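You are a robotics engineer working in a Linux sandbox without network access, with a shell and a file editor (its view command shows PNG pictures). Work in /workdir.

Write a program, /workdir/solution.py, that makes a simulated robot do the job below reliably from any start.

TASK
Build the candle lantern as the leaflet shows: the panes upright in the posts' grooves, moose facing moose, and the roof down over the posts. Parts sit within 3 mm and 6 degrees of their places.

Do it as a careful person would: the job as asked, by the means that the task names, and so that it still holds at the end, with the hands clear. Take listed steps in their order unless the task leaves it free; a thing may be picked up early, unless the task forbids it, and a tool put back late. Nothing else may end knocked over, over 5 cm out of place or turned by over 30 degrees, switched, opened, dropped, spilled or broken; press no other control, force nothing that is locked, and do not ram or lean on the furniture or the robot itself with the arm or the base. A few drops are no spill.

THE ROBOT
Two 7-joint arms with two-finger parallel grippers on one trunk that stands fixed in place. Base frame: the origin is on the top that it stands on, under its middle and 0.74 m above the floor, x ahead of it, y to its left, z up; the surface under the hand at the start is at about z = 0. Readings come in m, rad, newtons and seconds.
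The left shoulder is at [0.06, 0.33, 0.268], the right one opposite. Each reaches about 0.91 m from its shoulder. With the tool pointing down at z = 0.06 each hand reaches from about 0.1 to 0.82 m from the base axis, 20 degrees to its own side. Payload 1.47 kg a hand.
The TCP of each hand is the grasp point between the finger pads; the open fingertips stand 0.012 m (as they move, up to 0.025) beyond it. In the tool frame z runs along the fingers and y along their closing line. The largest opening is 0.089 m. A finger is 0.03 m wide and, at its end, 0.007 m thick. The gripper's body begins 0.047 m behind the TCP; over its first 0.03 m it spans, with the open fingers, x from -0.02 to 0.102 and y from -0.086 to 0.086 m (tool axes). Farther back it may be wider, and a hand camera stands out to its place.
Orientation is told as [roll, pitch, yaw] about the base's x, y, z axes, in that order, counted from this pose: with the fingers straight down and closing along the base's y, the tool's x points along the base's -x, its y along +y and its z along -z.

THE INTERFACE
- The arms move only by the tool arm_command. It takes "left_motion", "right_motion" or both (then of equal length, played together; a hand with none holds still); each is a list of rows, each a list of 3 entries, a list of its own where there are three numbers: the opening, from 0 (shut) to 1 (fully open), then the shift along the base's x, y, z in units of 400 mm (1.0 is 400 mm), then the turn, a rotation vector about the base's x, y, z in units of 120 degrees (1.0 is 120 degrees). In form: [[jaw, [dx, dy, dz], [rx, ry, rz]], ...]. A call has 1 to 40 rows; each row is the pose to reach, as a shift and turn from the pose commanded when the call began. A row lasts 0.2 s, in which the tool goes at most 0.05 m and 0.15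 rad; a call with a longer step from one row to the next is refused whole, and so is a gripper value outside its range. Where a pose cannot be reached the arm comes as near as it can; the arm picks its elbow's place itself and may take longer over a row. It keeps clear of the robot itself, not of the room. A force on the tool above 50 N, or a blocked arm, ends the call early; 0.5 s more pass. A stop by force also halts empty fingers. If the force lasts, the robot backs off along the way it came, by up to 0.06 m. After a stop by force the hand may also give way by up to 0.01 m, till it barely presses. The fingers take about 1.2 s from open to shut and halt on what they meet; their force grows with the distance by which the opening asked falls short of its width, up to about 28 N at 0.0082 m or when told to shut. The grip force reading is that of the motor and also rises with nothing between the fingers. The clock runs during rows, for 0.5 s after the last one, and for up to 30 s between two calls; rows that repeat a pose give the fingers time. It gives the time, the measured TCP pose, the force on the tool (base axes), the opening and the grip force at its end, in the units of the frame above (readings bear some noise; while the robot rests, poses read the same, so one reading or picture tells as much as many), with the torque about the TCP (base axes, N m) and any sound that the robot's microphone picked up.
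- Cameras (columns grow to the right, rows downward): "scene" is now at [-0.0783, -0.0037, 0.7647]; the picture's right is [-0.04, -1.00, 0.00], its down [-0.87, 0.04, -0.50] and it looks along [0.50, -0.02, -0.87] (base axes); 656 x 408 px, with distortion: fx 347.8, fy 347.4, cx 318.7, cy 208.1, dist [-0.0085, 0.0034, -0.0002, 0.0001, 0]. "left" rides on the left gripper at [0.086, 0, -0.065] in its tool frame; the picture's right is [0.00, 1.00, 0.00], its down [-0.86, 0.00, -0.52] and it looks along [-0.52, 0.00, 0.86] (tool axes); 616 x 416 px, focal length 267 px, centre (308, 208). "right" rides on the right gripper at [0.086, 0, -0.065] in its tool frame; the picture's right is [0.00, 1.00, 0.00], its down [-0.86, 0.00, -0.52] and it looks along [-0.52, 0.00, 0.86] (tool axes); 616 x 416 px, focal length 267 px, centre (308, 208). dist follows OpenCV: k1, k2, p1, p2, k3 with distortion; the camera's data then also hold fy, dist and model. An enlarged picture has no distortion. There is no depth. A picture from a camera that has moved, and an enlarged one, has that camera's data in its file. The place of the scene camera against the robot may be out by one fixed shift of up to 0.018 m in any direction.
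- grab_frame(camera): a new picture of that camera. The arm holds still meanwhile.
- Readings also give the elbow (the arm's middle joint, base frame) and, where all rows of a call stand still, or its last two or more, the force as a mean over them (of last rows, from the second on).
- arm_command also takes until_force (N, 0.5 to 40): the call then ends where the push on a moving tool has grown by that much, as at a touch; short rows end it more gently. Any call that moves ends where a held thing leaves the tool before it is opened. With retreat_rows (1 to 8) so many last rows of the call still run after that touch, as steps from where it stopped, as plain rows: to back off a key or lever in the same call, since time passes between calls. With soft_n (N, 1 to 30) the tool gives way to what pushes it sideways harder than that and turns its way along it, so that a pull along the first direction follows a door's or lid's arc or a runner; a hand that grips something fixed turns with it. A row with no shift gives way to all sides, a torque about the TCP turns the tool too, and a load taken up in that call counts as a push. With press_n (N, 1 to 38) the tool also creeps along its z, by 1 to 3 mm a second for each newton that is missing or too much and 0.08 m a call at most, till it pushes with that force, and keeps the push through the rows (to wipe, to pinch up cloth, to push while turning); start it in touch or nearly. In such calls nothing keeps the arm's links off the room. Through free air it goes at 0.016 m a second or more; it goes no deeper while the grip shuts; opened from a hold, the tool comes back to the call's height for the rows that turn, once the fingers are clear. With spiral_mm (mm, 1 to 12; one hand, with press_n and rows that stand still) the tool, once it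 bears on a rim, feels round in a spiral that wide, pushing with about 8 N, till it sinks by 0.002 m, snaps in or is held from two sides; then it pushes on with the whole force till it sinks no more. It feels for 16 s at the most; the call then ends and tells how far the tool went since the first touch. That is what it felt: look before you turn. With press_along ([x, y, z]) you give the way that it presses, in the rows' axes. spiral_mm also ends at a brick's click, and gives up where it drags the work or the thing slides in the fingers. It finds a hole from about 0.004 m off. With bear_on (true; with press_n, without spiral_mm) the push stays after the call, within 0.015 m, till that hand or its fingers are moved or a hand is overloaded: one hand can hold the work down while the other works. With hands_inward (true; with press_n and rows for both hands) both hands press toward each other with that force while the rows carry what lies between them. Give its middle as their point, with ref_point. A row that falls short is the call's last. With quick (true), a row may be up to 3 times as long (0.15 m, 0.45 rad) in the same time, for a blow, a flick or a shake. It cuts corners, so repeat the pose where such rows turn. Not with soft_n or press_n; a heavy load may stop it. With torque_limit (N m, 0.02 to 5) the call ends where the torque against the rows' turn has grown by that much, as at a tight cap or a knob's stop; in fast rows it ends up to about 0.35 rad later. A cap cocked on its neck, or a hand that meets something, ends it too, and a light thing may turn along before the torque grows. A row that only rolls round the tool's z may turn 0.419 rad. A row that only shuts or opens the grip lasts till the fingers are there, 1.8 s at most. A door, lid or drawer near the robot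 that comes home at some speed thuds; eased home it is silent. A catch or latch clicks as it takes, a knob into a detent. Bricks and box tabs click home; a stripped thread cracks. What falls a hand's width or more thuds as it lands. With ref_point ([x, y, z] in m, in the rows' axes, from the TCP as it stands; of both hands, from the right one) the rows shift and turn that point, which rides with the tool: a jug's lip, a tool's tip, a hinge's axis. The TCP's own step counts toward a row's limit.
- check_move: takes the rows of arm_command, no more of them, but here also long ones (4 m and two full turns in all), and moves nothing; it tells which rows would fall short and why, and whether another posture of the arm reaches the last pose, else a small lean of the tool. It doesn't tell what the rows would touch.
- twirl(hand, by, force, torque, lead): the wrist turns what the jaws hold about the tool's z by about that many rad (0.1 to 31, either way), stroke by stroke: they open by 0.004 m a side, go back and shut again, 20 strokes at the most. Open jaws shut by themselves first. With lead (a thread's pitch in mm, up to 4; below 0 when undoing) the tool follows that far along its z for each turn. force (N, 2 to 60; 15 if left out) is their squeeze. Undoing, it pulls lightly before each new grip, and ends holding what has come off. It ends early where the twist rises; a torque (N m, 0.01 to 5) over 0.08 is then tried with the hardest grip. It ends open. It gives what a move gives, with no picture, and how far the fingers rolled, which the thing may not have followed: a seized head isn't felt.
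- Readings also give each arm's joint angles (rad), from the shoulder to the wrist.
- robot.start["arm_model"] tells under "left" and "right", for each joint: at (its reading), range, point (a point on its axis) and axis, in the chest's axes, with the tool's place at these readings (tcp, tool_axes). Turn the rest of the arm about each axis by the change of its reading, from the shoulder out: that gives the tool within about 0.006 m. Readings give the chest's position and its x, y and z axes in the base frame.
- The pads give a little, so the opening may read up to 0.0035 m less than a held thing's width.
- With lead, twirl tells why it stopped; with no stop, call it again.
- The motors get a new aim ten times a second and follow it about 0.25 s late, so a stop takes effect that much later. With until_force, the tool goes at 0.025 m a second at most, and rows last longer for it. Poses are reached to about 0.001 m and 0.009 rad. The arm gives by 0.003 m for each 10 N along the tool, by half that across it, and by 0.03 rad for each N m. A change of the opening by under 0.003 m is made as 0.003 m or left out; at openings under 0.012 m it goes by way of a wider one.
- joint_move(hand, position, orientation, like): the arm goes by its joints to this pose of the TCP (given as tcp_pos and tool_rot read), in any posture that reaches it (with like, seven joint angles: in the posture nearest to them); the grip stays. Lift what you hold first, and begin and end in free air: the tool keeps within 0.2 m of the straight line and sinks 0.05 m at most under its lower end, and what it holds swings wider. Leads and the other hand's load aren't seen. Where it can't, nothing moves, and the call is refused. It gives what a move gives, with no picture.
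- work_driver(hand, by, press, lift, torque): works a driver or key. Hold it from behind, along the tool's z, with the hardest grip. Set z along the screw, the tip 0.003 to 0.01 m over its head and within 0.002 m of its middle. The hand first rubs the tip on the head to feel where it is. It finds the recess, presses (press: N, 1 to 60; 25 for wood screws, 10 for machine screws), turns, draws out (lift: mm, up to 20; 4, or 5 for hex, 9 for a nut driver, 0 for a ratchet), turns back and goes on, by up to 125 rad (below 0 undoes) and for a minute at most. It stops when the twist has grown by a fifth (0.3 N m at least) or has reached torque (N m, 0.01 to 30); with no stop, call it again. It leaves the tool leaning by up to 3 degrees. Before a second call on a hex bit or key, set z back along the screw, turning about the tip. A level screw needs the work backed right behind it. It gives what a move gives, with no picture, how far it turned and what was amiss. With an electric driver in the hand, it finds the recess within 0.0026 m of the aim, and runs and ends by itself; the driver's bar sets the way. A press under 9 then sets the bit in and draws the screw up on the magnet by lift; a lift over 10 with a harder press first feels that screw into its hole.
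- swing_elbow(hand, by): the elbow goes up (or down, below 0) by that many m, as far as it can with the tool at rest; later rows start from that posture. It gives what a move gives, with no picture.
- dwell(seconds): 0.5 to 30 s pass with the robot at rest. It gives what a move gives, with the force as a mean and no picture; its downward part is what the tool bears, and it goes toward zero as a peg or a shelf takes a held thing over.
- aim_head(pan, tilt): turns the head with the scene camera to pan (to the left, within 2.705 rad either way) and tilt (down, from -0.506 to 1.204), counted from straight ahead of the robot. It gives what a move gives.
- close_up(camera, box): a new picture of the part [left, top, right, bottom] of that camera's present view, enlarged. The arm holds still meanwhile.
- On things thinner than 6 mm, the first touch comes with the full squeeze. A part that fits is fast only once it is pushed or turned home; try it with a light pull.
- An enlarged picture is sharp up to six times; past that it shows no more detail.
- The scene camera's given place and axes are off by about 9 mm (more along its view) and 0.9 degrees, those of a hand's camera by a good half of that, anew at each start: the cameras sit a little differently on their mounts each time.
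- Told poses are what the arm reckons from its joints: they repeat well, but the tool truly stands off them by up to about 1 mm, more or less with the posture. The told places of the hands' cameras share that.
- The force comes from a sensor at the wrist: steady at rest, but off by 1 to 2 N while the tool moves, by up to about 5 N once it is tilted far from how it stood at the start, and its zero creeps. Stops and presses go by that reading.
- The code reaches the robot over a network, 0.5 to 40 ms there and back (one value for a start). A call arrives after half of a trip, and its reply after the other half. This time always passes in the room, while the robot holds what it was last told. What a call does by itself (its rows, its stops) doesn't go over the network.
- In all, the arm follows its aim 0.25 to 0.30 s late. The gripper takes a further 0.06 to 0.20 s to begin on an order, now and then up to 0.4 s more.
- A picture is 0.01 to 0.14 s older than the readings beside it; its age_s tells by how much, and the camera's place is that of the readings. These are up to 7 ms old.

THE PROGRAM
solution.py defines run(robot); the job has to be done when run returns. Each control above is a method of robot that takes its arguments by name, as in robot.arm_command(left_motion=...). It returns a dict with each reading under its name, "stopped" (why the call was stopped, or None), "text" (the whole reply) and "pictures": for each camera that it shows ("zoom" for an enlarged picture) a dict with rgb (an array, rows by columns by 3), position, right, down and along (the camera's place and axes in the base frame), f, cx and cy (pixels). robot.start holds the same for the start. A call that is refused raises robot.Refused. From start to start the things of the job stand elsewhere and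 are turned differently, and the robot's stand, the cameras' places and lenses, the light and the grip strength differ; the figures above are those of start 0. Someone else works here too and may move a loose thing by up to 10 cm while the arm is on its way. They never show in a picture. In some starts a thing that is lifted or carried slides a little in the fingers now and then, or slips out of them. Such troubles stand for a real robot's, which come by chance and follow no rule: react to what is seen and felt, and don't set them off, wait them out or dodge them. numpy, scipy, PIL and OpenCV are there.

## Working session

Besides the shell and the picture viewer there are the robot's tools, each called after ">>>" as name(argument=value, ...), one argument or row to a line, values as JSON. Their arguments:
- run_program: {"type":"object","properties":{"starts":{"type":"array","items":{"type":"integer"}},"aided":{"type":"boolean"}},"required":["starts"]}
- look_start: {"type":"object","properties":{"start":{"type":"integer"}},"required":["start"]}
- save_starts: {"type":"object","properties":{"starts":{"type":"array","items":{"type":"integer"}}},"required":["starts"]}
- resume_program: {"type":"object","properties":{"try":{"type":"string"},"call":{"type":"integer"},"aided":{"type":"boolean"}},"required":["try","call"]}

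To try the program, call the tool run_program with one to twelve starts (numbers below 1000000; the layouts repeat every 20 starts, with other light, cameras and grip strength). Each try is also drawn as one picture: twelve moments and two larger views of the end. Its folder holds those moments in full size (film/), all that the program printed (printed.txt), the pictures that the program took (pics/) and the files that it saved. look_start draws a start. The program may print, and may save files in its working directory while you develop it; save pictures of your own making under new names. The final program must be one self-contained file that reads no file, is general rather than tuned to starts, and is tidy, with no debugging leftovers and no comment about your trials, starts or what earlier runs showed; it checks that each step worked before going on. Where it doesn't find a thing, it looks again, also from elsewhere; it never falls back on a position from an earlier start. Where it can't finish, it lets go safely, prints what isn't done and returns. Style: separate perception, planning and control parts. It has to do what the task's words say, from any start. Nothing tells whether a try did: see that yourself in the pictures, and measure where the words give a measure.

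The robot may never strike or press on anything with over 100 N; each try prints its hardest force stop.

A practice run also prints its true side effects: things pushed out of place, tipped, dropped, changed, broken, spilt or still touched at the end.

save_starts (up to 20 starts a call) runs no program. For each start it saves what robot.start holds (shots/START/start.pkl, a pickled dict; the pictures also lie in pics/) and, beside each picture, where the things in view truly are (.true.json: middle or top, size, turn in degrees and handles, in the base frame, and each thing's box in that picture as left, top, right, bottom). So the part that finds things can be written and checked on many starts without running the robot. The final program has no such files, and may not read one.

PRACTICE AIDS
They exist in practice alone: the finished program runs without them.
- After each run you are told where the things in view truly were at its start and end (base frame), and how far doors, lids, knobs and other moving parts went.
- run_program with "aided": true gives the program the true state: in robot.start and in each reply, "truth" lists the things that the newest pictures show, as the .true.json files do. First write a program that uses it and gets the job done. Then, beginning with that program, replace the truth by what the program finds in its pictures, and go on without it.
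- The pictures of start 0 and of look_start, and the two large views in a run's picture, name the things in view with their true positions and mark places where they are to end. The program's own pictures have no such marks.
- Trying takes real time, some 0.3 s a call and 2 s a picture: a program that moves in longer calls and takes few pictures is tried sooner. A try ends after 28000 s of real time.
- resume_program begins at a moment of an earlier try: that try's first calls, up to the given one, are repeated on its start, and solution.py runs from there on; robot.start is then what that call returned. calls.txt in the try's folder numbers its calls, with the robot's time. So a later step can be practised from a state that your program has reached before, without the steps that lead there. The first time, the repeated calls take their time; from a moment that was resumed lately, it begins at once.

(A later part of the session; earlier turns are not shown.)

View /workdir/m1.png

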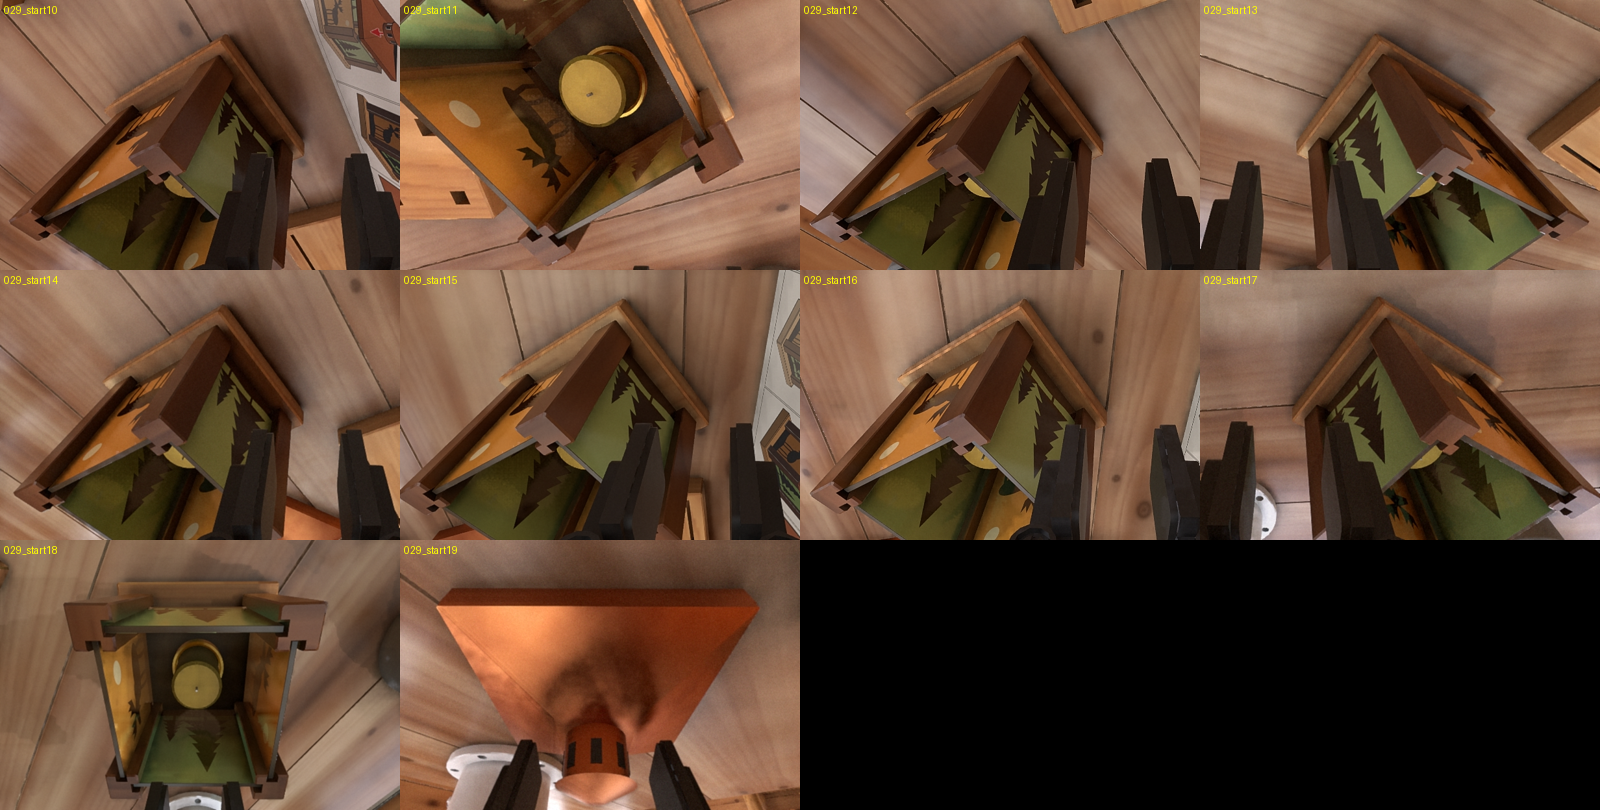

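>>> run_program(
  starts=[7300,51841,902,333303,12344,8765,40406,99987,608,271829,5550,64331],
)

```text
start 7300: the program ran to its end; ended at 467 s after 357 calls; force stops 0; side effects: none; picture: runs/030_start7300/film.png
truly, at the start (base frame, m): lantern base middle [0.344, -0.007, 0.017], turned 77.0 degrees; pillar candle middle [0.524, 0.261, 0.03], turned 84.0 degrees; grooved post middle [0.3, 0.28, 0.075], turned -59.0 degrees; grooved post middle [0.351, 0.311, 0.075], turned 31.0 degrees; grooved post middle [0.331, 0.229, 0.075], turned 31.0 degrees; grooved post middle [0.382, 0.26, 0.075], turned -149.0 degrees; moose pane middle [0.387, -0.234, 0.062], turned -66.0 degrees; pine pane middle [0.427, -0.325, 0.062], turned -66.0 degrees; moose pane middle [0.478, -0.303, 0.062], turned -66.0 degrees; pine pane middle [0.438, -0.211, 0.062], turned -66.0 degrees; copper roof middle [0.231, -0.232, 0.035], turned 81.0 degrees; pane block middle [0.432, -0.268, 0.012], turned -66.0 degrees; post block middle [0.341, 0.27, 0.012], turned -59.0 degrees; lantern leaflet middle [0.641, 0.01, 0.133], turned -89.0 degrees
truly, at the end (base frame, m): lantern base middle [0.344, -0.007, 0.017], turned 78.0 degrees; pillar candle middle [0.344, -0.006, 0.052], turned 32.0 degrees; grooved post middle [0.379, -0.061, 0.073], turned -103.0 degrees; grooved post middle [0.399, 0.029, 0.073], turned -13.0 degrees; grooved post middle [0.309, 0.048, 0.073], turned 78.0 degrees; grooved post middle [0.289, -0.042, 0.073], turned 170.0 degrees; moose pane middle [0.389, -0.016, 0.078], turned -102.0 degrees; pine pane middle [0.335, -0.051, 0.078], turned -13.0 degrees; moose pane middle [0.299, 0.004, 0.078], turned 78.0 degrees; pine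 pane middle [0.353, 0.039, 0.078], turned -12.0 degrees; copper roof middle [0.344, -0.006, 0.16], turned 78.0 degrees; pressure gauge middle [0.276, 0.64, 0.021], turned -90.0 degrees; filter pad middle [0.451, 0.537, 0.071], turned -90.0 degrees; hollow frame middle [0.451, 0.572, 0.071], turned -90.0 degrees; end plate middle [0.451, 0.502, 0.071], turned -90.0 degrees; filter pad middle [0.451, 0.607, 0.071], turned -90.0 degrees
Setback: the candle is not between the fingers
The lantern is built.

start 51841: the program ran to its end; ended at 455 s after 330 calls; force stops 0; side effects: none; picture: runs/030_start51841/film.png
truly, at the start (base frame, m): lantern base middle [0.36, 0.036, 0.017], turned 91.0 degrees; pillar candle middle [0.486, 0.109, 0.03], turned 21.0 degrees; grooved post middle [0.401, 0.284, 0.075], turned -103.0 degrees; grooved post middle [0.459, 0.271, 0.075], turned -13.0 degrees; grooved post middle [0.387, 0.226, 0.075], turned -13.0 degrees; grooved post middle [0.446, 0.212, 0.075], turned 167.0 degrees; moose pane middle [0.401, -0.244, 0.062], turned -63.0 degrees; pine pane middle [0.445, -0.333, 0.062], turned -63.0 degrees; moose pane middle [0.495, -0.308, 0.062], turned -63.0 degrees; pine pane middle [0.451, -0.219, 0.062], turned -63.0 degrees; copper roof middle [0.128, -0.127, 0.035], turned 9.0 degrees; pane block middle [0.448, -0.276, 0.012], turned -63.0 degrees; post block middle [0.423, 0.248, 0.012], turned -103.0 degrees; lantern leaflet middle [0.641, 0.07, 0.133], turned -95.0 degrees
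truly, at the end (base frame, m): lantern base middle [0.36, 0.036, 0.017], turned 92.0 degrees; pillar candle middle [0.36, 0.036, 0.052], turned 53.0 degrees; grooved post middle [0.315, -0.011, 0.073], turned -177.0 degrees; grooved post middle [0.405, 0.083, 0.073], turned 2.0 degrees; grooved post middle [0.408, -0.009, 0.073], turned -89.0 degrees; grooved post middle [0.313, 0.081, 0.073], turned 92.0 degrees; moose pane middle [0.406, 0.038, 0.078], turned -89.0 degrees; moose pane middle [0.314, 0.035, 0.078], turned 91.0 degrees; pine pane middle [0.36, 0.082, 0.078], turned 1.0 degrees; copper roof middle [0.36, 0.037, 0.16], turned 2.0 degrees; pressure gauge middle [0.276, 0.64, 0.021], turned -90.0 degrees; filter pad middle [0.451, 0.537, 0.071], turned -90.0 degrees; hollow frame middle [0.451, 0.572, 0.071], turned -90.0 degrees; end plate middle [0.451, 0.502, 0.071], turned -90.0 degrees; filter pad middle [0.451, 0.607, 0.071], turned -90.0 degrees; waffle plate middle [0.451, 0.642, 0.071], turned 90.0 degrees
The lantern is built.

start 902: the program ran to its end; ended at 515 s after 420 calls; force stops 0; side effects: none; picture: runs/030_start902/film.png
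truly, at the start (base frame, m): lantern base middle [0.173, 0.182, 0.017], turned 53.0 degrees; pillar candle middle [0.432, 0.108, 0.03], turned -107.0 degrees; grooved post middle [0.371, 0.268, 0.075], turned -75.0 degrees; grooved post middle [0.429, 0.283, 0.075], turned 15.0 degrees; grooved post middle [0.386, 0.21, 0.075], turned 15.0 degrees; grooved post middle [0.444, 0.225, 0.075], turned -165.0 degrees; moose pane middle [0.326, -0.146, 0.062], turned -80.0 degrees; pine pane middle [0.344, -0.245, 0.062], turned -80.0 degrees; moose pane middle [0.398, -0.235, 0.062], turned -80.0 degrees; pine pane middle [0.381, -0.137, 0.062], turned -80.0 degrees; copper roof middle [0.195, -0.164, 0.035], turned 145.0 degrees; lantern leaflet middle [0.609, 0.003, 0.133], turned -89.0 degrees; post block middle [0.408, 0.247, 0.012], turned -75.0 degrees; pane block middle [0.362, -0.191, 0.012], turned -80.0 degrees; end plate middle [0.451, 0.502, 0.071], turned -90.0 degrees; filter pad middle [0.451, 0.537, 0.071], turned -90.0 degrees
truly, at the end (base frame, m): lantern base middle [0.173, 0.181, 0.017], turned 53.0 degrees; pillar candle middle [0.173, 0.181, 0.052], turned -99.0 degrees; grooved post middle [0.165, 0.245, 0.073], turned 52.0 degrees; grooved post middle [0.238, 0.19, 0.073], turned -37.0 degrees; grooved post middle [0.109, 0.172, 0.073], turned 142.0 degrees; grooved post middle [0.182, 0.116, 0.073], turned -127.0 degrees; moose pane middle [0.21, 0.152, 0.078], turned -127.0 degrees; pine pane middle [0.146, 0.143, 0.078], turned -37.0 degrees; copper roof middle [0.174, 0.181, 0.16], turned 53.0 degrees; filter pad middle [0.451, 0.537, 0.071], turned -90.0 degrees; hollow frame middle [0.451, 0.572, 0.071], turned -90.0 degrees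; end plate middle [0.451, 0.502, 0.071], turned -90.0 degrees; filter pad middle [0.451, 0.607, 0.071], turned -90.0 degrees; waffle plate middle [0.451, 0.642, 0.071], turned 90.0 degrees; filter pad middle [0.451, 0.677, 0.071], turned -90.0 degrees; slotted block middle [0.451, 0.59, 0.015], turned -90.0 degrees
Setback: the roof slipped out of the fingers
The lantern is built.

start 333303: the program ran to its end; ended at 472 s after 405 calls; force stops 0; side effects: none; picture: runs/030_start333303/film.png
truly, at the start (base frame, m): lantern base middle [0.369, 0.071, 0.017], turned -180.0 degrees; pillar candle middle [0.223, 0.361, 0.03], turned -104.0 degrees; grooved post middle [0.282, 0.262, 0.075], turned -92.0 degrees; grooved post middle [0.342, 0.26, 0.075], turned -2.0 degrees; grooved post middle [0.28, 0.202, 0.075], turned -2.0 degrees; grooved post middle [0.34, 0.2, 0.075], turned 178.0 degrees; moose pane middle [0.347, -0.122, 0.062], turned -87.0 degrees; pine pane middle [0.353, -0.222, 0.062], turned -87.0 degrees; moose pane middle [0.409, -0.218, 0.062], turned -87.0 degrees; pine pane middle [0.402, -0.118, 0.062], turned -87.0 degrees; copper roof middle [0.208, -0.292, 0.035], turned -56.0 degrees; pane block middle [0.378, -0.17, 0.012], turned -87.0 degrees; lantern leaflet middle [0.55, 0.02, 0.133], turned -90.0 degrees; post block middle [0.311, 0.231, 0.012], turned -92.0 degrees
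truly, at the end (base frame, m): lantern base middle [0.369, 0.071, 0.017], turned -180.0 degrees; pillar candle middle [0.369, 0.071, 0.052], turned -179.0 degrees; grooved post middle [0.323, 0.024, 0.073], turned -180.0 degrees; grooved post middle [0.415, 0.117, 0.073], turned 0.0 degrees; grooved post middle [0.416, 0.025, 0.073], turned -90.0 degrees; grooved post middle [0.323, 0.117, 0.073], turned 90.0 degrees; moose pane middle [0.37, 0.116, 0.078], turned 0.0 degrees; pine pane middle [0.323, 0.071, 0.078], turned -90.0 degrees; moose pane middle [0.37, 0.025, 0.078], turned 0.0 degrees; pine pane middle [0.416, 0.071, 0.078], turned -90.0 degrees; copper roof middle [0.233, -0.383, 0.035], turned -56.0 degrees; filter pad middle [0.351, 0.537, 0.071], turned -90.0 degrees; hollow frame middle [0.351, 0.572, 0.071], turned -90.0 degrees; end plate middle [0.351, 0.502, 0.071], turned -90.0 degrees; filter pad middle [0.351, 0.607, 0.071], turned -90.0 degrees; waffle plate middle [0.351, 0.642, 0.071], turned 90.0 degrees
Setback: the roof is not between the fingers
Setback: the roof is not to be found
Setback: the roof is not to be found
Setback: the roof is not to be found
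Setback: the roof is not to be found
Setback: the roof is not to be found
Setback: the roof is not to be found
Setback: the roof is not to be found
Not done: roof

start 12344: the program ran to its end; ended at 450 s after 350 calls; force stops 0; side effects: none; picture: runs/030_start12344/film.png
truly, at the start (base frame, m): lantern base middle [0.358, 0.018, 0.017], turned 1.0 degrees; pillar candle middle [0.202, 0.049, 0.03], turned 129.0 degrees; grooved post middle [0.301, 0.231, 0.075], turned -120.0 degrees; grooved post middle [0.353, 0.2, 0.075], turned -30.0 degrees; grooved post middle [0.271, 0.179, 0.075], turned -30.0 degrees; grooved post middle [0.323, 0.149, 0.075], turned 150.0 degrees; moose pane middle [0.394, -0.197, 0.062], turned -93.0 degrees; pine pane middle [0.389, -0.296, 0.062], turned -93.0 degrees; moose pane middle [0.444, -0.299, 0.062], turned -93.0 degrees; pine pane middle [0.45, -0.2, 0.062], turned -93.0 degrees; copper roof middle [0.128, -0.174, 0.035], turned -35.0 degrees; lantern leaflet middle [0.561, 0.122, 0.133], turned -91.0 degrees; pane block middle [0.419, -0.248, 0.012], turned -93.0 degrees; post block middle [0.312, 0.19, 0.012], turned -120.0 degrees; end plate middle [0.401, 0.502, 0.071], turned -90.0 degrees
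truly, at the end (base frame, m): lantern base middle [0.358, 0.018, 0.017], turned 1.0 degrees; grooved post middle [0.313, -0.029, 0.073], turned -179.0 degrees; grooved post middle [0.405, -0.028, 0.073], turned -89.0 degrees; grooved post middle [0.404, 0.064, 0.073], turned 0.0 degrees; grooved post middle [0.312, 0.063, 0.073], turned 90.0 degrees; moose pane middle [0.405, 0.018, 0.078], turned -90.0 degrees; moose pane middle [0.312, 0.018, 0.078], turned -90.0 degrees; pine pane middle [0.359, 0.064, 0.078], turned 1.0 degrees; copper roof middle [0.359, 0.018, 0.16], turned -90.0 degrees; filter pad middle [0.401, 0.537, 0.071], turned -90.0 degrees; hollow frame middle [0.401, 0.572, 0.071], turned -90.0 degrees; end plate middle [0.401, 0.502, 0.071], turned -90.0 degrees; filter pad middle [0.401, 0.607, 0.071], turned -90.0 degrees; pressure gauge middle [0.226, 0.64, 0.021], turned -90.0 degrees; waffle plate middle [0.401, 0.642, 0.071], turned 90.0 degrees; filter pad middle [0.401, 0.677, 0.071], turned -90.0 degrees
The lantern is built.

start 8765: the program ran to its end; ended at 542 s after 510 calls; force stops 0; side effects: none; picture: runs/030_start8765/film.png
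truly, at the start (base frame, m): lantern base middle [0.397, 0.048, 0.017], turned -89.0 degrees; pillar candle middle [0.173, 0.239, 0.03], turned 166.0 degrees; grooved post middle [0.327, 0.222, 0.075], turned -80.0 degrees; grooved post middle [0.387, 0.232, 0.075], turned 10.0 degrees; grooved post middle [0.337, 0.163, 0.075], turned 10.0 degrees; grooved post middle [0.397, 0.173, 0.075], turned -170.0 degrees; moose pane middle [0.333, -0.258, 0.062], turned -90.0 degrees; pine pane middle [0.334, -0.358, 0.062], turned -90.0 degrees; moose pane middle [0.39, -0.358, 0.062], turned -90.0 degrees; pine pane middle [0.389, -0.258, 0.062], turned -90.0 degrees; copper roof middle [0.22, -0.009, 0.035], turned 1.0 degrees; pane block middle [0.361, -0.308, 0.012], turned -90.0 degrees; post block middle [0.362, 0.197, 0.012], turned -80.0 degrees; lantern leaflet middle [0.595, -0.021, 0.133], turned -89.0 degrees; end plate middle [0.401, 0.452, 0.071], turned -90.0 degrees; filter pad middle [0.401, 0.487, 0.071], turned -90.0 degrees
truly, at the end (base frame, m): lantern base middle [0.397, 0.048, 0.017], turned -89.0 degrees; grooved post middle [0.444, 0.003, 0.073], turned -89.0 degrees; grooved post middle [0.442, 0.095, 0.073], turned 1.0 degrees; grooved post middle [0.35, 0.093, 0.073], turned 91.0 degrees; grooved post middle [0.352, 0.001, 0.073], turned -178.0 degrees; moose pane middle [0.443, 0.05, 0.078], turned -88.0 degrees; moose pane middle [0.351, 0.047, 0.078], turned 91.0 degrees; copper roof middle [0.397, 0.048, 0.16], turned 91.0 degrees; hollow frame middle [0.401, 0.522, 0.071], turned -90.0 degrees; filter pad middle [0.401, 0.557, 0.071], turned -90.0 degrees; pressure gauge middle [0.226, 0.59, 0.021], turned -90.0 degrees; filter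 pad middle [0.401, 0.487, 0.071], turned -90.0 degrees; waffle plate middle [0.401, 0.592, 0.071], turned 90.0 degrees; filter pad middle [0.401, 0.627, 0.071], turned -90.0 degrees; end plate middle [0.401, 0.452, 0.071], turned -90.0 degrees; slotted block middle [0.401, 0.54, 0.015], turned -90.0 degrees
Setback: the pine pane slipped out of the fingers
The lantern is built.

start 40406: the program ran to its end; ended at 464 s after 354 calls; force stops 0; side effects: none; picture: runs/030_start40406/film.png
truly, at the start (base frame, m): lantern base middle [0.382, 0.052, 0.017], turned 65.0 degrees; pillar candle middle [0.235, 0.155, 0.03], turned -72.0 degrees; grooved post middle [0.346, 0.315, 0.075], turned -71.0 degrees; grooved post middle [0.403, 0.334, 0.075], turned 19.0 degrees; grooved post middle [0.365, 0.258, 0.075], turned 19.0 degrees; grooved post middle [0.422, 0.277, 0.075], turned -161.0 degrees; moose pane middle [0.379, -0.184, 0.062], turned -109.0 degrees; pine pane middle [0.346, -0.279, 0.062], turned -109.0 degrees; moose pane middle [0.399, -0.297, 0.062], turned -109.0 degrees; pine pane middle [0.432, -0.202, 0.062], turned -109.0 degrees; copper roof middle [0.115, -0.183, 0.035], turned -71.0 degrees; lantern leaflet middle [0.591, 0.082, 0.133], turned -92.0 degrees; pane block middle [0.389, -0.241, 0.012], turned -109.0 degrees; post block middle [0.384, 0.296, 0.012], turned -71.0 degrees; end plate middle [0.401, 0.552, 0.071], turned -90.0 degrees
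truly, at the end (base frame, m): lantern base middle [0.383, 0.052, 0.017], turned 65.0 degrees; grooved post middle [0.321, 0.03, 0.073], turned 156.0 degrees; grooved post middle [0.361, 0.113, 0.073], turned 65.0 degrees; grooved post middle [0.444, 0.074, 0.073], turned -25.0 degrees; grooved post middle [0.405, -0.01, 0.073], turned -115.0 degrees; moose pane middle [0.424, 0.033, 0.078], turned -115.0 degrees; pine pane middle [0.364, 0.01, 0.078], turned 155.0 degrees; moose pane middle [0.341, 0.072, 0.078], turned -115.0 degrees; pine pane middle [0.402, 0.094, 0.078], turned 155.0 degrees; copper roof middle [0.383, 0.052, 0.16], turned 154.0 degrees; end plate middle [0.401, 0.552, 0.071], turned -90.0 degrees; filter pad middle [0.401, 0.587, 0.071], turned -90.0 degrees; hollow frame middle [0.401, 0.622, 0.071], turned -90.0 degrees; filter pad middle [0.401, 0.657, 0.071], turned -90.0 degrees; pressure gauge middle [0.226, 0.69, 0.021], turned -90.0 degrees; waffle plate middle [0.401, 0.692, 0.071], turned 90.0 degrees
The lantern is built.

start 99987: the program ran to its end; ended at 482 s after 347 calls; force stops 0; side effects: none; picture: runs/030_start99987/film.png
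truly, at the start (base frame, m): lantern base middle [0.179, 0.084, 0.017], turned -49.0 degrees; pillar candle middle [0.375, -0.077, 0.03], turned 78.0 degrees; grooved post middle [0.288, 0.336, 0.075], turned -118.0 degrees; grooved post middle [0.341, 0.308, 0.075], turned -28.0 degrees; grooved post middle [0.26, 0.283, 0.075], turned -28.0 degrees; grooved post middle [0.313, 0.255, 0.075], turned 152.0 degrees; moose pane middle [0.27, -0.185, 0.062], turned -82.0 degrees; pine pane middle [0.283, -0.284, 0.062], turned -82.0 degrees; moose pane middle [0.338, -0.276, 0.062], turned -82.0 degrees; pine pane middle [0.325, -0.177, 0.062], turned -82.0 degrees; copper roof middle [0.055, -0.145, 0.035], turned -116.0 degrees; lantern leaflet middle [0.549, 0.052, 0.133], turned -88.0 degrees; pane block middle [0.304, -0.23, 0.012], turned -82.0 degrees; post block middle [0.301, 0.296, 0.012], turned -118.0 degrees
truly, at the end (base frame, m): lantern base middle [0.179, 0.084, 0.017], turned -49.0 degrees; pillar candle middle [0.179, 0.084, 0.052], turned 62.0 degrees; grooved post middle [0.244, 0.079, 0.073], turned -49.0 degrees; grooved post middle [0.175, 0.019, 0.073], turned -139.0 degrees; grooved post middle [0.183, 0.149, 0.073], turned 40.0 degrees; grooved post middle [0.114, 0.088, 0.073], turned 132.0 degrees; moose pane middle [0.149, 0.119, 0.078], turned 42.0 degrees; pine pane middle [0.145, 0.053, 0.078], turned -48.0 degrees; moose pane middle [0.21, 0.05, 0.078], turned 41.0 degrees; pine pane middle [0.213, 0.114, 0.078], turned -48.0 degrees; copper roof middle [0.18, 0.085, 0.16], turned -139.0 degrees; end plate middle [0.351, 0.552, 0.071], turned -90.0 degrees; filter pad middle [0.351, 0.587, 0.071], turned -90.0 degrees; hollow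 frame middle [0.351, 0.622, 0.071], turned -90.0 degrees; filter pad middle [0.351, 0.657, 0.071], turned -90.0 degrees; waffle plate middle [0.351, 0.692, 0.071], turned 90.0 degrees
Setback: the candle is not between the fingers
The lantern is built.

start 608: the program ran to its end; ended at 455 s after 329 calls; force stops 0; side effects: none; picture: runs/030_start608/film.png
truly, at the start (base frame, m): lantern base middle [0.356, 0.063, 0.017], turned 65.0 degrees; pillar candle middle [0.232, -0.006, 0.03], turned -83.0 degrees; grooved post middle [0.224, 0.258, 0.075], turned -94.0 degrees; grooved post middle [0.284, 0.254, 0.075], turned -4.0 degrees; grooved post middle [0.22, 0.198, 0.075], turned -4.0 degrees; grooved post middle [0.28, 0.194, 0.075], turned 176.0 degrees; moose pane middle [0.355, -0.113, 0.062], turned -97.0 degrees; pine pane middle [0.344, -0.212, 0.062], turned -97.0 degrees; moose pane middle [0.399, -0.218, 0.062], turned -97.0 degrees; pine pane middle [0.411, -0.119, 0.062], turned -97.0 degrees; copper roof middle [0.179, -0.131, 0.035], turned -46.0 degrees; lantern leaflet middle [0.563, -0.044, 0.133], turned -93.0 degrees; pane block middle [0.377, -0.165, 0.012], turned -97.0 degrees; post block middle [0.252, 0.226, 0.012], turned -94.0 degrees; end plate middle [0.401, 0.552, 0.071], turned -90.0 degrees; filter pad middle [0.401, 0.587, 0.071], turned -90.0 degrees
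truly, at the end (base frame, m): lantern base middle [0.356, 0.063, 0.017], turned 65.0 degrees; grooved post middle [0.378, 0.002, 0.073], turned -115.0 degrees; grooved post middle [0.417, 0.086, 0.073], turned -25.0 degrees; grooved post middle [0.333, 0.124, 0.073], turned 66.0 degrees; grooved post middle [0.295, 0.041, 0.073], turned 155.0 degrees; moose pane middle [0.375, 0.105, 0.078], turned -24.0 degrees; pine pane middle [0.315, 0.083, 0.078], turned -114.0 degrees; moose pane middle [0.337, 0.022, 0.078], turned 155.0 degrees; pine pane middle [0.398, 0.045, 0.078], turned 65.0 degrees; copper roof middle [0.356, 0.063, 0.16], turned -25.0 degrees; end plate middle [0.401, 0.552, 0.071], turned -90.0 degrees; filter pad middle [0.401, 0.587, 0.071], turned -90.0 degrees; hollow frame middle [0.401, 0.622, 0.071], turned -90.0 degrees; filter pad middle [0.401, 0.657, 0.071], turned -90.0 degrees; pressure gauge middle [0.226, 0.69, 0.021], turned -90.0 degrees; waffle plate middle [0.401, 0.692, 0.071], turned 90.0 degrees
The lantern is built.

start 271829: the program ran to its end; ended at 551 s after 384 calls; force stops 0; side effects: none; picture: runs/030_start271829/film.png
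truly, at the start (base frame, m): lantern base middle [0.36, 0.062, 0.017], turned 53.0 degrees; pillar candle middle [0.505, -0.142, 0.03], turned 119.0 degrees; grooved post middle [0.258, 0.252, 0.075], turned -82.0 degrees; grooved post middle [0.318, 0.26, 0.075], turned 8.0 degrees; grooved post middle [0.267, 0.192, 0.075], turned 8.0 degrees; grooved post middle [0.326, 0.201, 0.075], turned -172.0 degrees; moose pane middle [0.34, -0.179, 0.062], turned -104.0 degrees; pine pane middle [0.316, -0.277, 0.062], turned -104.0 degrees; moose pane middle [0.371, -0.29, 0.062], turned -104.0 degrees; pine pane middle [0.394, -0.192, 0.062], turned -104.0 degrees; copper roof middle [0.171, -0.174, 0.035], turned 125.0 degrees; pane block middle [0.355, -0.235, 0.012], turned -104.0 degrees; post block middle [0.292, 0.226, 0.012], turned -82.0 degrees; lantern leaflet middle [0.65, 0.02, 0.133], turned -90.0 degrees
truly, at the end (base frame, m): lantern base middle [0.359, 0.062, 0.017], turned 53.0 degrees; pillar candle middle [0.359, 0.062, 0.052], turned 111.0 degrees; grooved post middle [0.294, 0.053, 0.073], turned 142.0 degrees; grooved post middle [0.424, 0.07, 0.073], turned -37.0 degrees; grooved post middle [0.351, 0.126, 0.073], turned 51.0 degrees; grooved post middle [0.368, -0.003, 0.073], turned -127.0 degrees; moose pane middle [0.322, 0.089, 0.078], turned -127.0 degrees; pine pane middle [0.331, 0.024, 0.078], turned 143.0 degrees; moose pane middle [0.395, 0.034, 0.078], turned -127.0 degrees; pine pane middle [0.387, 0.097, 0.078], turned 143.0 degrees; copper roof middle [0.359, 0.061, 0.16], turned 143.0 degrees; pressure gauge middle [0.276, 0.64, 0.021], turned -90.0 degrees; filter pad middle [0.451, 0.537, 0.071], turned -90.0 degrees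; hollow frame middle [0.451, 0.572, 0.071], turned -90.0 degrees; end plate middle [0.451, 0.502, 0.071], turned -90.0 degrees; filter pad middle [0.451, 0.607, 0.071], turned -90.0 degrees
Setback: the candle slipped out of the fingers
The lantern is built.

start 5550: the program ran to its end; ended at 471 s after 331 calls; force stops 0; side effects: none; picture: runs/030_start5550/film.png
truly, at the start (base frame, m): lantern base middle [0.44, 0.021, 0.017], turned 7.0 degrees; pillar candle middle [0.125, 0.076, 0.03], turned 13.0 degrees; grooved post middle [0.335, 0.251, 0.075], turned -56.0 degrees; grooved post middle [0.385, 0.284, 0.075], turned 34.0 degrees; grooved post middle [0.368, 0.201, 0.075], turned 34.0 degrees; grooved post middle [0.418, 0.234, 0.075], turned -146.0 degrees; moose pane middle [0.457, -0.172, 0.062], turned -92.0 degrees; pine pane middle [0.455, -0.272, 0.062], turned -92.0 degrees; moose pane middle [0.51, -0.274, 0.062], turned -92.0 degrees; pine pane middle [0.513, -0.174, 0.062], turned -92.0 degrees; copper roof middle [0.271, -0.153, 0.035], turned 125.0 degrees; post block middle [0.376, 0.243, 0.012], turned -56.0 degrees; pane block middle [0.484, -0.223, 0.012], turned -92.0 degrees; lantern leaflet middle [0.657, 0.022, 0.133], turned -91.0 degrees
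truly, at the end (base frame, m): lantern base middle [0.44, 0.021, 0.017], turned 7.0 degrees; grooved post middle [0.39, 0.061, 0.073], turned 96.0 degrees; grooved post middle [0.481, 0.071, 0.073], turned 7.0 degrees; grooved post middle [0.492, -0.02, 0.073], turned -83.0 degrees; grooved post middle [0.4, -0.031, 0.073], turned -173.0 degrees; moose pane middle [0.436, 0.066, 0.078], turned 7.0 degrees; pine pane middle [0.487, 0.025, 0.078], turned -83.0 degrees; moose pane middle [0.447, -0.025, 0.078], turned -173.0 degrees; pine pane middle [0.395, 0.015, 0.078], turned -83.0 degrees; copper roof middle [0.441, 0.021, 0.16], turned 97.0 degrees; pressure gauge middle [0.276, 0.64, 0.021], turned -90.0 degrees; filter pad middle [0.451, 0.537, 0.071], turned -90.0 degrees; hollow frame middle [0.451, 0.572, 0.071], turned -90.0 degrees; end plate middle [0.451, 0.502, 0.071], turned -90.0 degrees; filter pad middle [0.451, 0.607, 0.071], turned -90.0 degrees; waffle plate middle [0.451, 0.642, 0.071], turned 90.0 degrees
The lantern is built.

start 64331: the program ran to its end; ended at 477 s after 359 calls; force stops 0; side effects: none; picture: runs/030_start64331/film.png
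truly, at the start (base frame, m): lantern base middle [0.265, 0.074, 0.017], turned 14.0 degrees; pillar candle middle [0.382, -0.01, 0.03], turned 112.0 degrees; grooved post middle [0.235, 0.299, 0.075], turned -105.0 degrees; grooved post middle [0.293, 0.284, 0.075], turned -15.0 degrees; grooved post middle [0.22, 0.241, 0.075], turned -15.0 degrees; grooved post middle [0.278, 0.226, 0.075], turned 165.0 degrees; moose pane middle [0.397, -0.135, 0.062], turned -94.0 degrees; pine pane middle [0.389, -0.235, 0.062], turned -94.0 degrees; moose pane middle [0.445, -0.239, 0.062], turned -94.0 degrees; pine pane middle [0.452, -0.14, 0.062], turned -94.0 degrees; copper roof middle [0.087, -0.161, 0.035], turned 47.0 degrees; lantern leaflet middle [0.596, 0.133, 0.133], turned -89.0 degrees; pane block middle [0.421, -0.187, 0.012], turned -94.0 degrees; post block middle [0.256, 0.263, 0.012], turned -105.0 degrees; end plate middle [0.401, 0.552, 0.071], turned -90.0 degrees; filter pad middle [0.401, 0.587, 0.071], turned -90.0 degrees
truly, at the end (base frame, m): lantern base middle [0.265, 0.074, 0.017], turned 14.0 degrees; pillar candle middle [0.265, 0.074, 0.052], turned -24.0 degrees; grooved post middle [0.232, 0.018, 0.073], turned -165.0 degrees; grooved post middle [0.321, 0.041, 0.073], turned -75.0 degrees; grooved post middle [0.299, 0.13, 0.073], turned 14.0 degrees; grooved post middle [0.209, 0.107, 0.073], turned 104.0 degrees; moose pane middle [0.255, 0.119, 0.078], turned -166.0 degrees; pine pane middle [0.221, 0.063, 0.078], turned -76.0 degrees; pine pane middle [0.309, 0.086, 0.078], turned -76.0 degrees; copper roof middle [0.264, 0.074, 0.16], turned 14.0 degrees; end plate middle [0.401, 0.552, 0.071], turned -90.0 degrees; filter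 pad middle [0.401, 0.587, 0.071], turned -90.0 degrees; hollow frame middle [0.401, 0.622, 0.071], turned -90.0 degrees; filter pad middle [0.401, 0.657, 0.071], turned -90.0 degrees; pressure gauge middle [0.226, 0.69, 0.021], turned -90.0 degrees; waffle plate middle [0.401, 0.692, 0.071], turned 90.0 degrees
The lantern is built.
```

```bash
cd /workdir && python3 - <<'E'
import glob
from PIL import Image
p=sorted(glob.glob('runs/030_start333303/pics/*_zoom.png'), key=lambda f:int(f.split('/')[-1].split('_')[0]))
print([f.split('/')[-1][:3] for f in p[-40:]])
ims=[Image.open(f).convert('RGB') for f in p[-2:]]+[Image.open(sorted(glob.glob('runs/030_start333303/film/*'))[-1]).convert('RGB')]
M=Image.new('RGB',(1312,416))
M.paste(ims[1],(0,0)); M.paste(ims[2].resize((656,408)),(656,0)); M.save('m1.png')
E
tail -12 runs/030_start333303/calls.txt
```

```text
['230', '236', '237', '246', '251', '256', '263', '273', '285', '292', '297', '304', '314', '326', '330', '335', '342', '352', '364', '368', '373', '380', '389', '401', '414', '429', '432', '433', '434', '435', '436', '437', '438', '439', '440', '441', '442', '443', '444', '445']
394 470.4 s close_up
395 470.6 s close_up
396 470.7 s close_up
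397 470.9 s close_up
398 471.1 s close_up
399 471.3 s close_up
400 471.4 s close_up
401 471.6 s close_up
402 471.8 s close_up
403 472.0 s close_up
404 472.1 s close_up
405 472.4 s close_up
```

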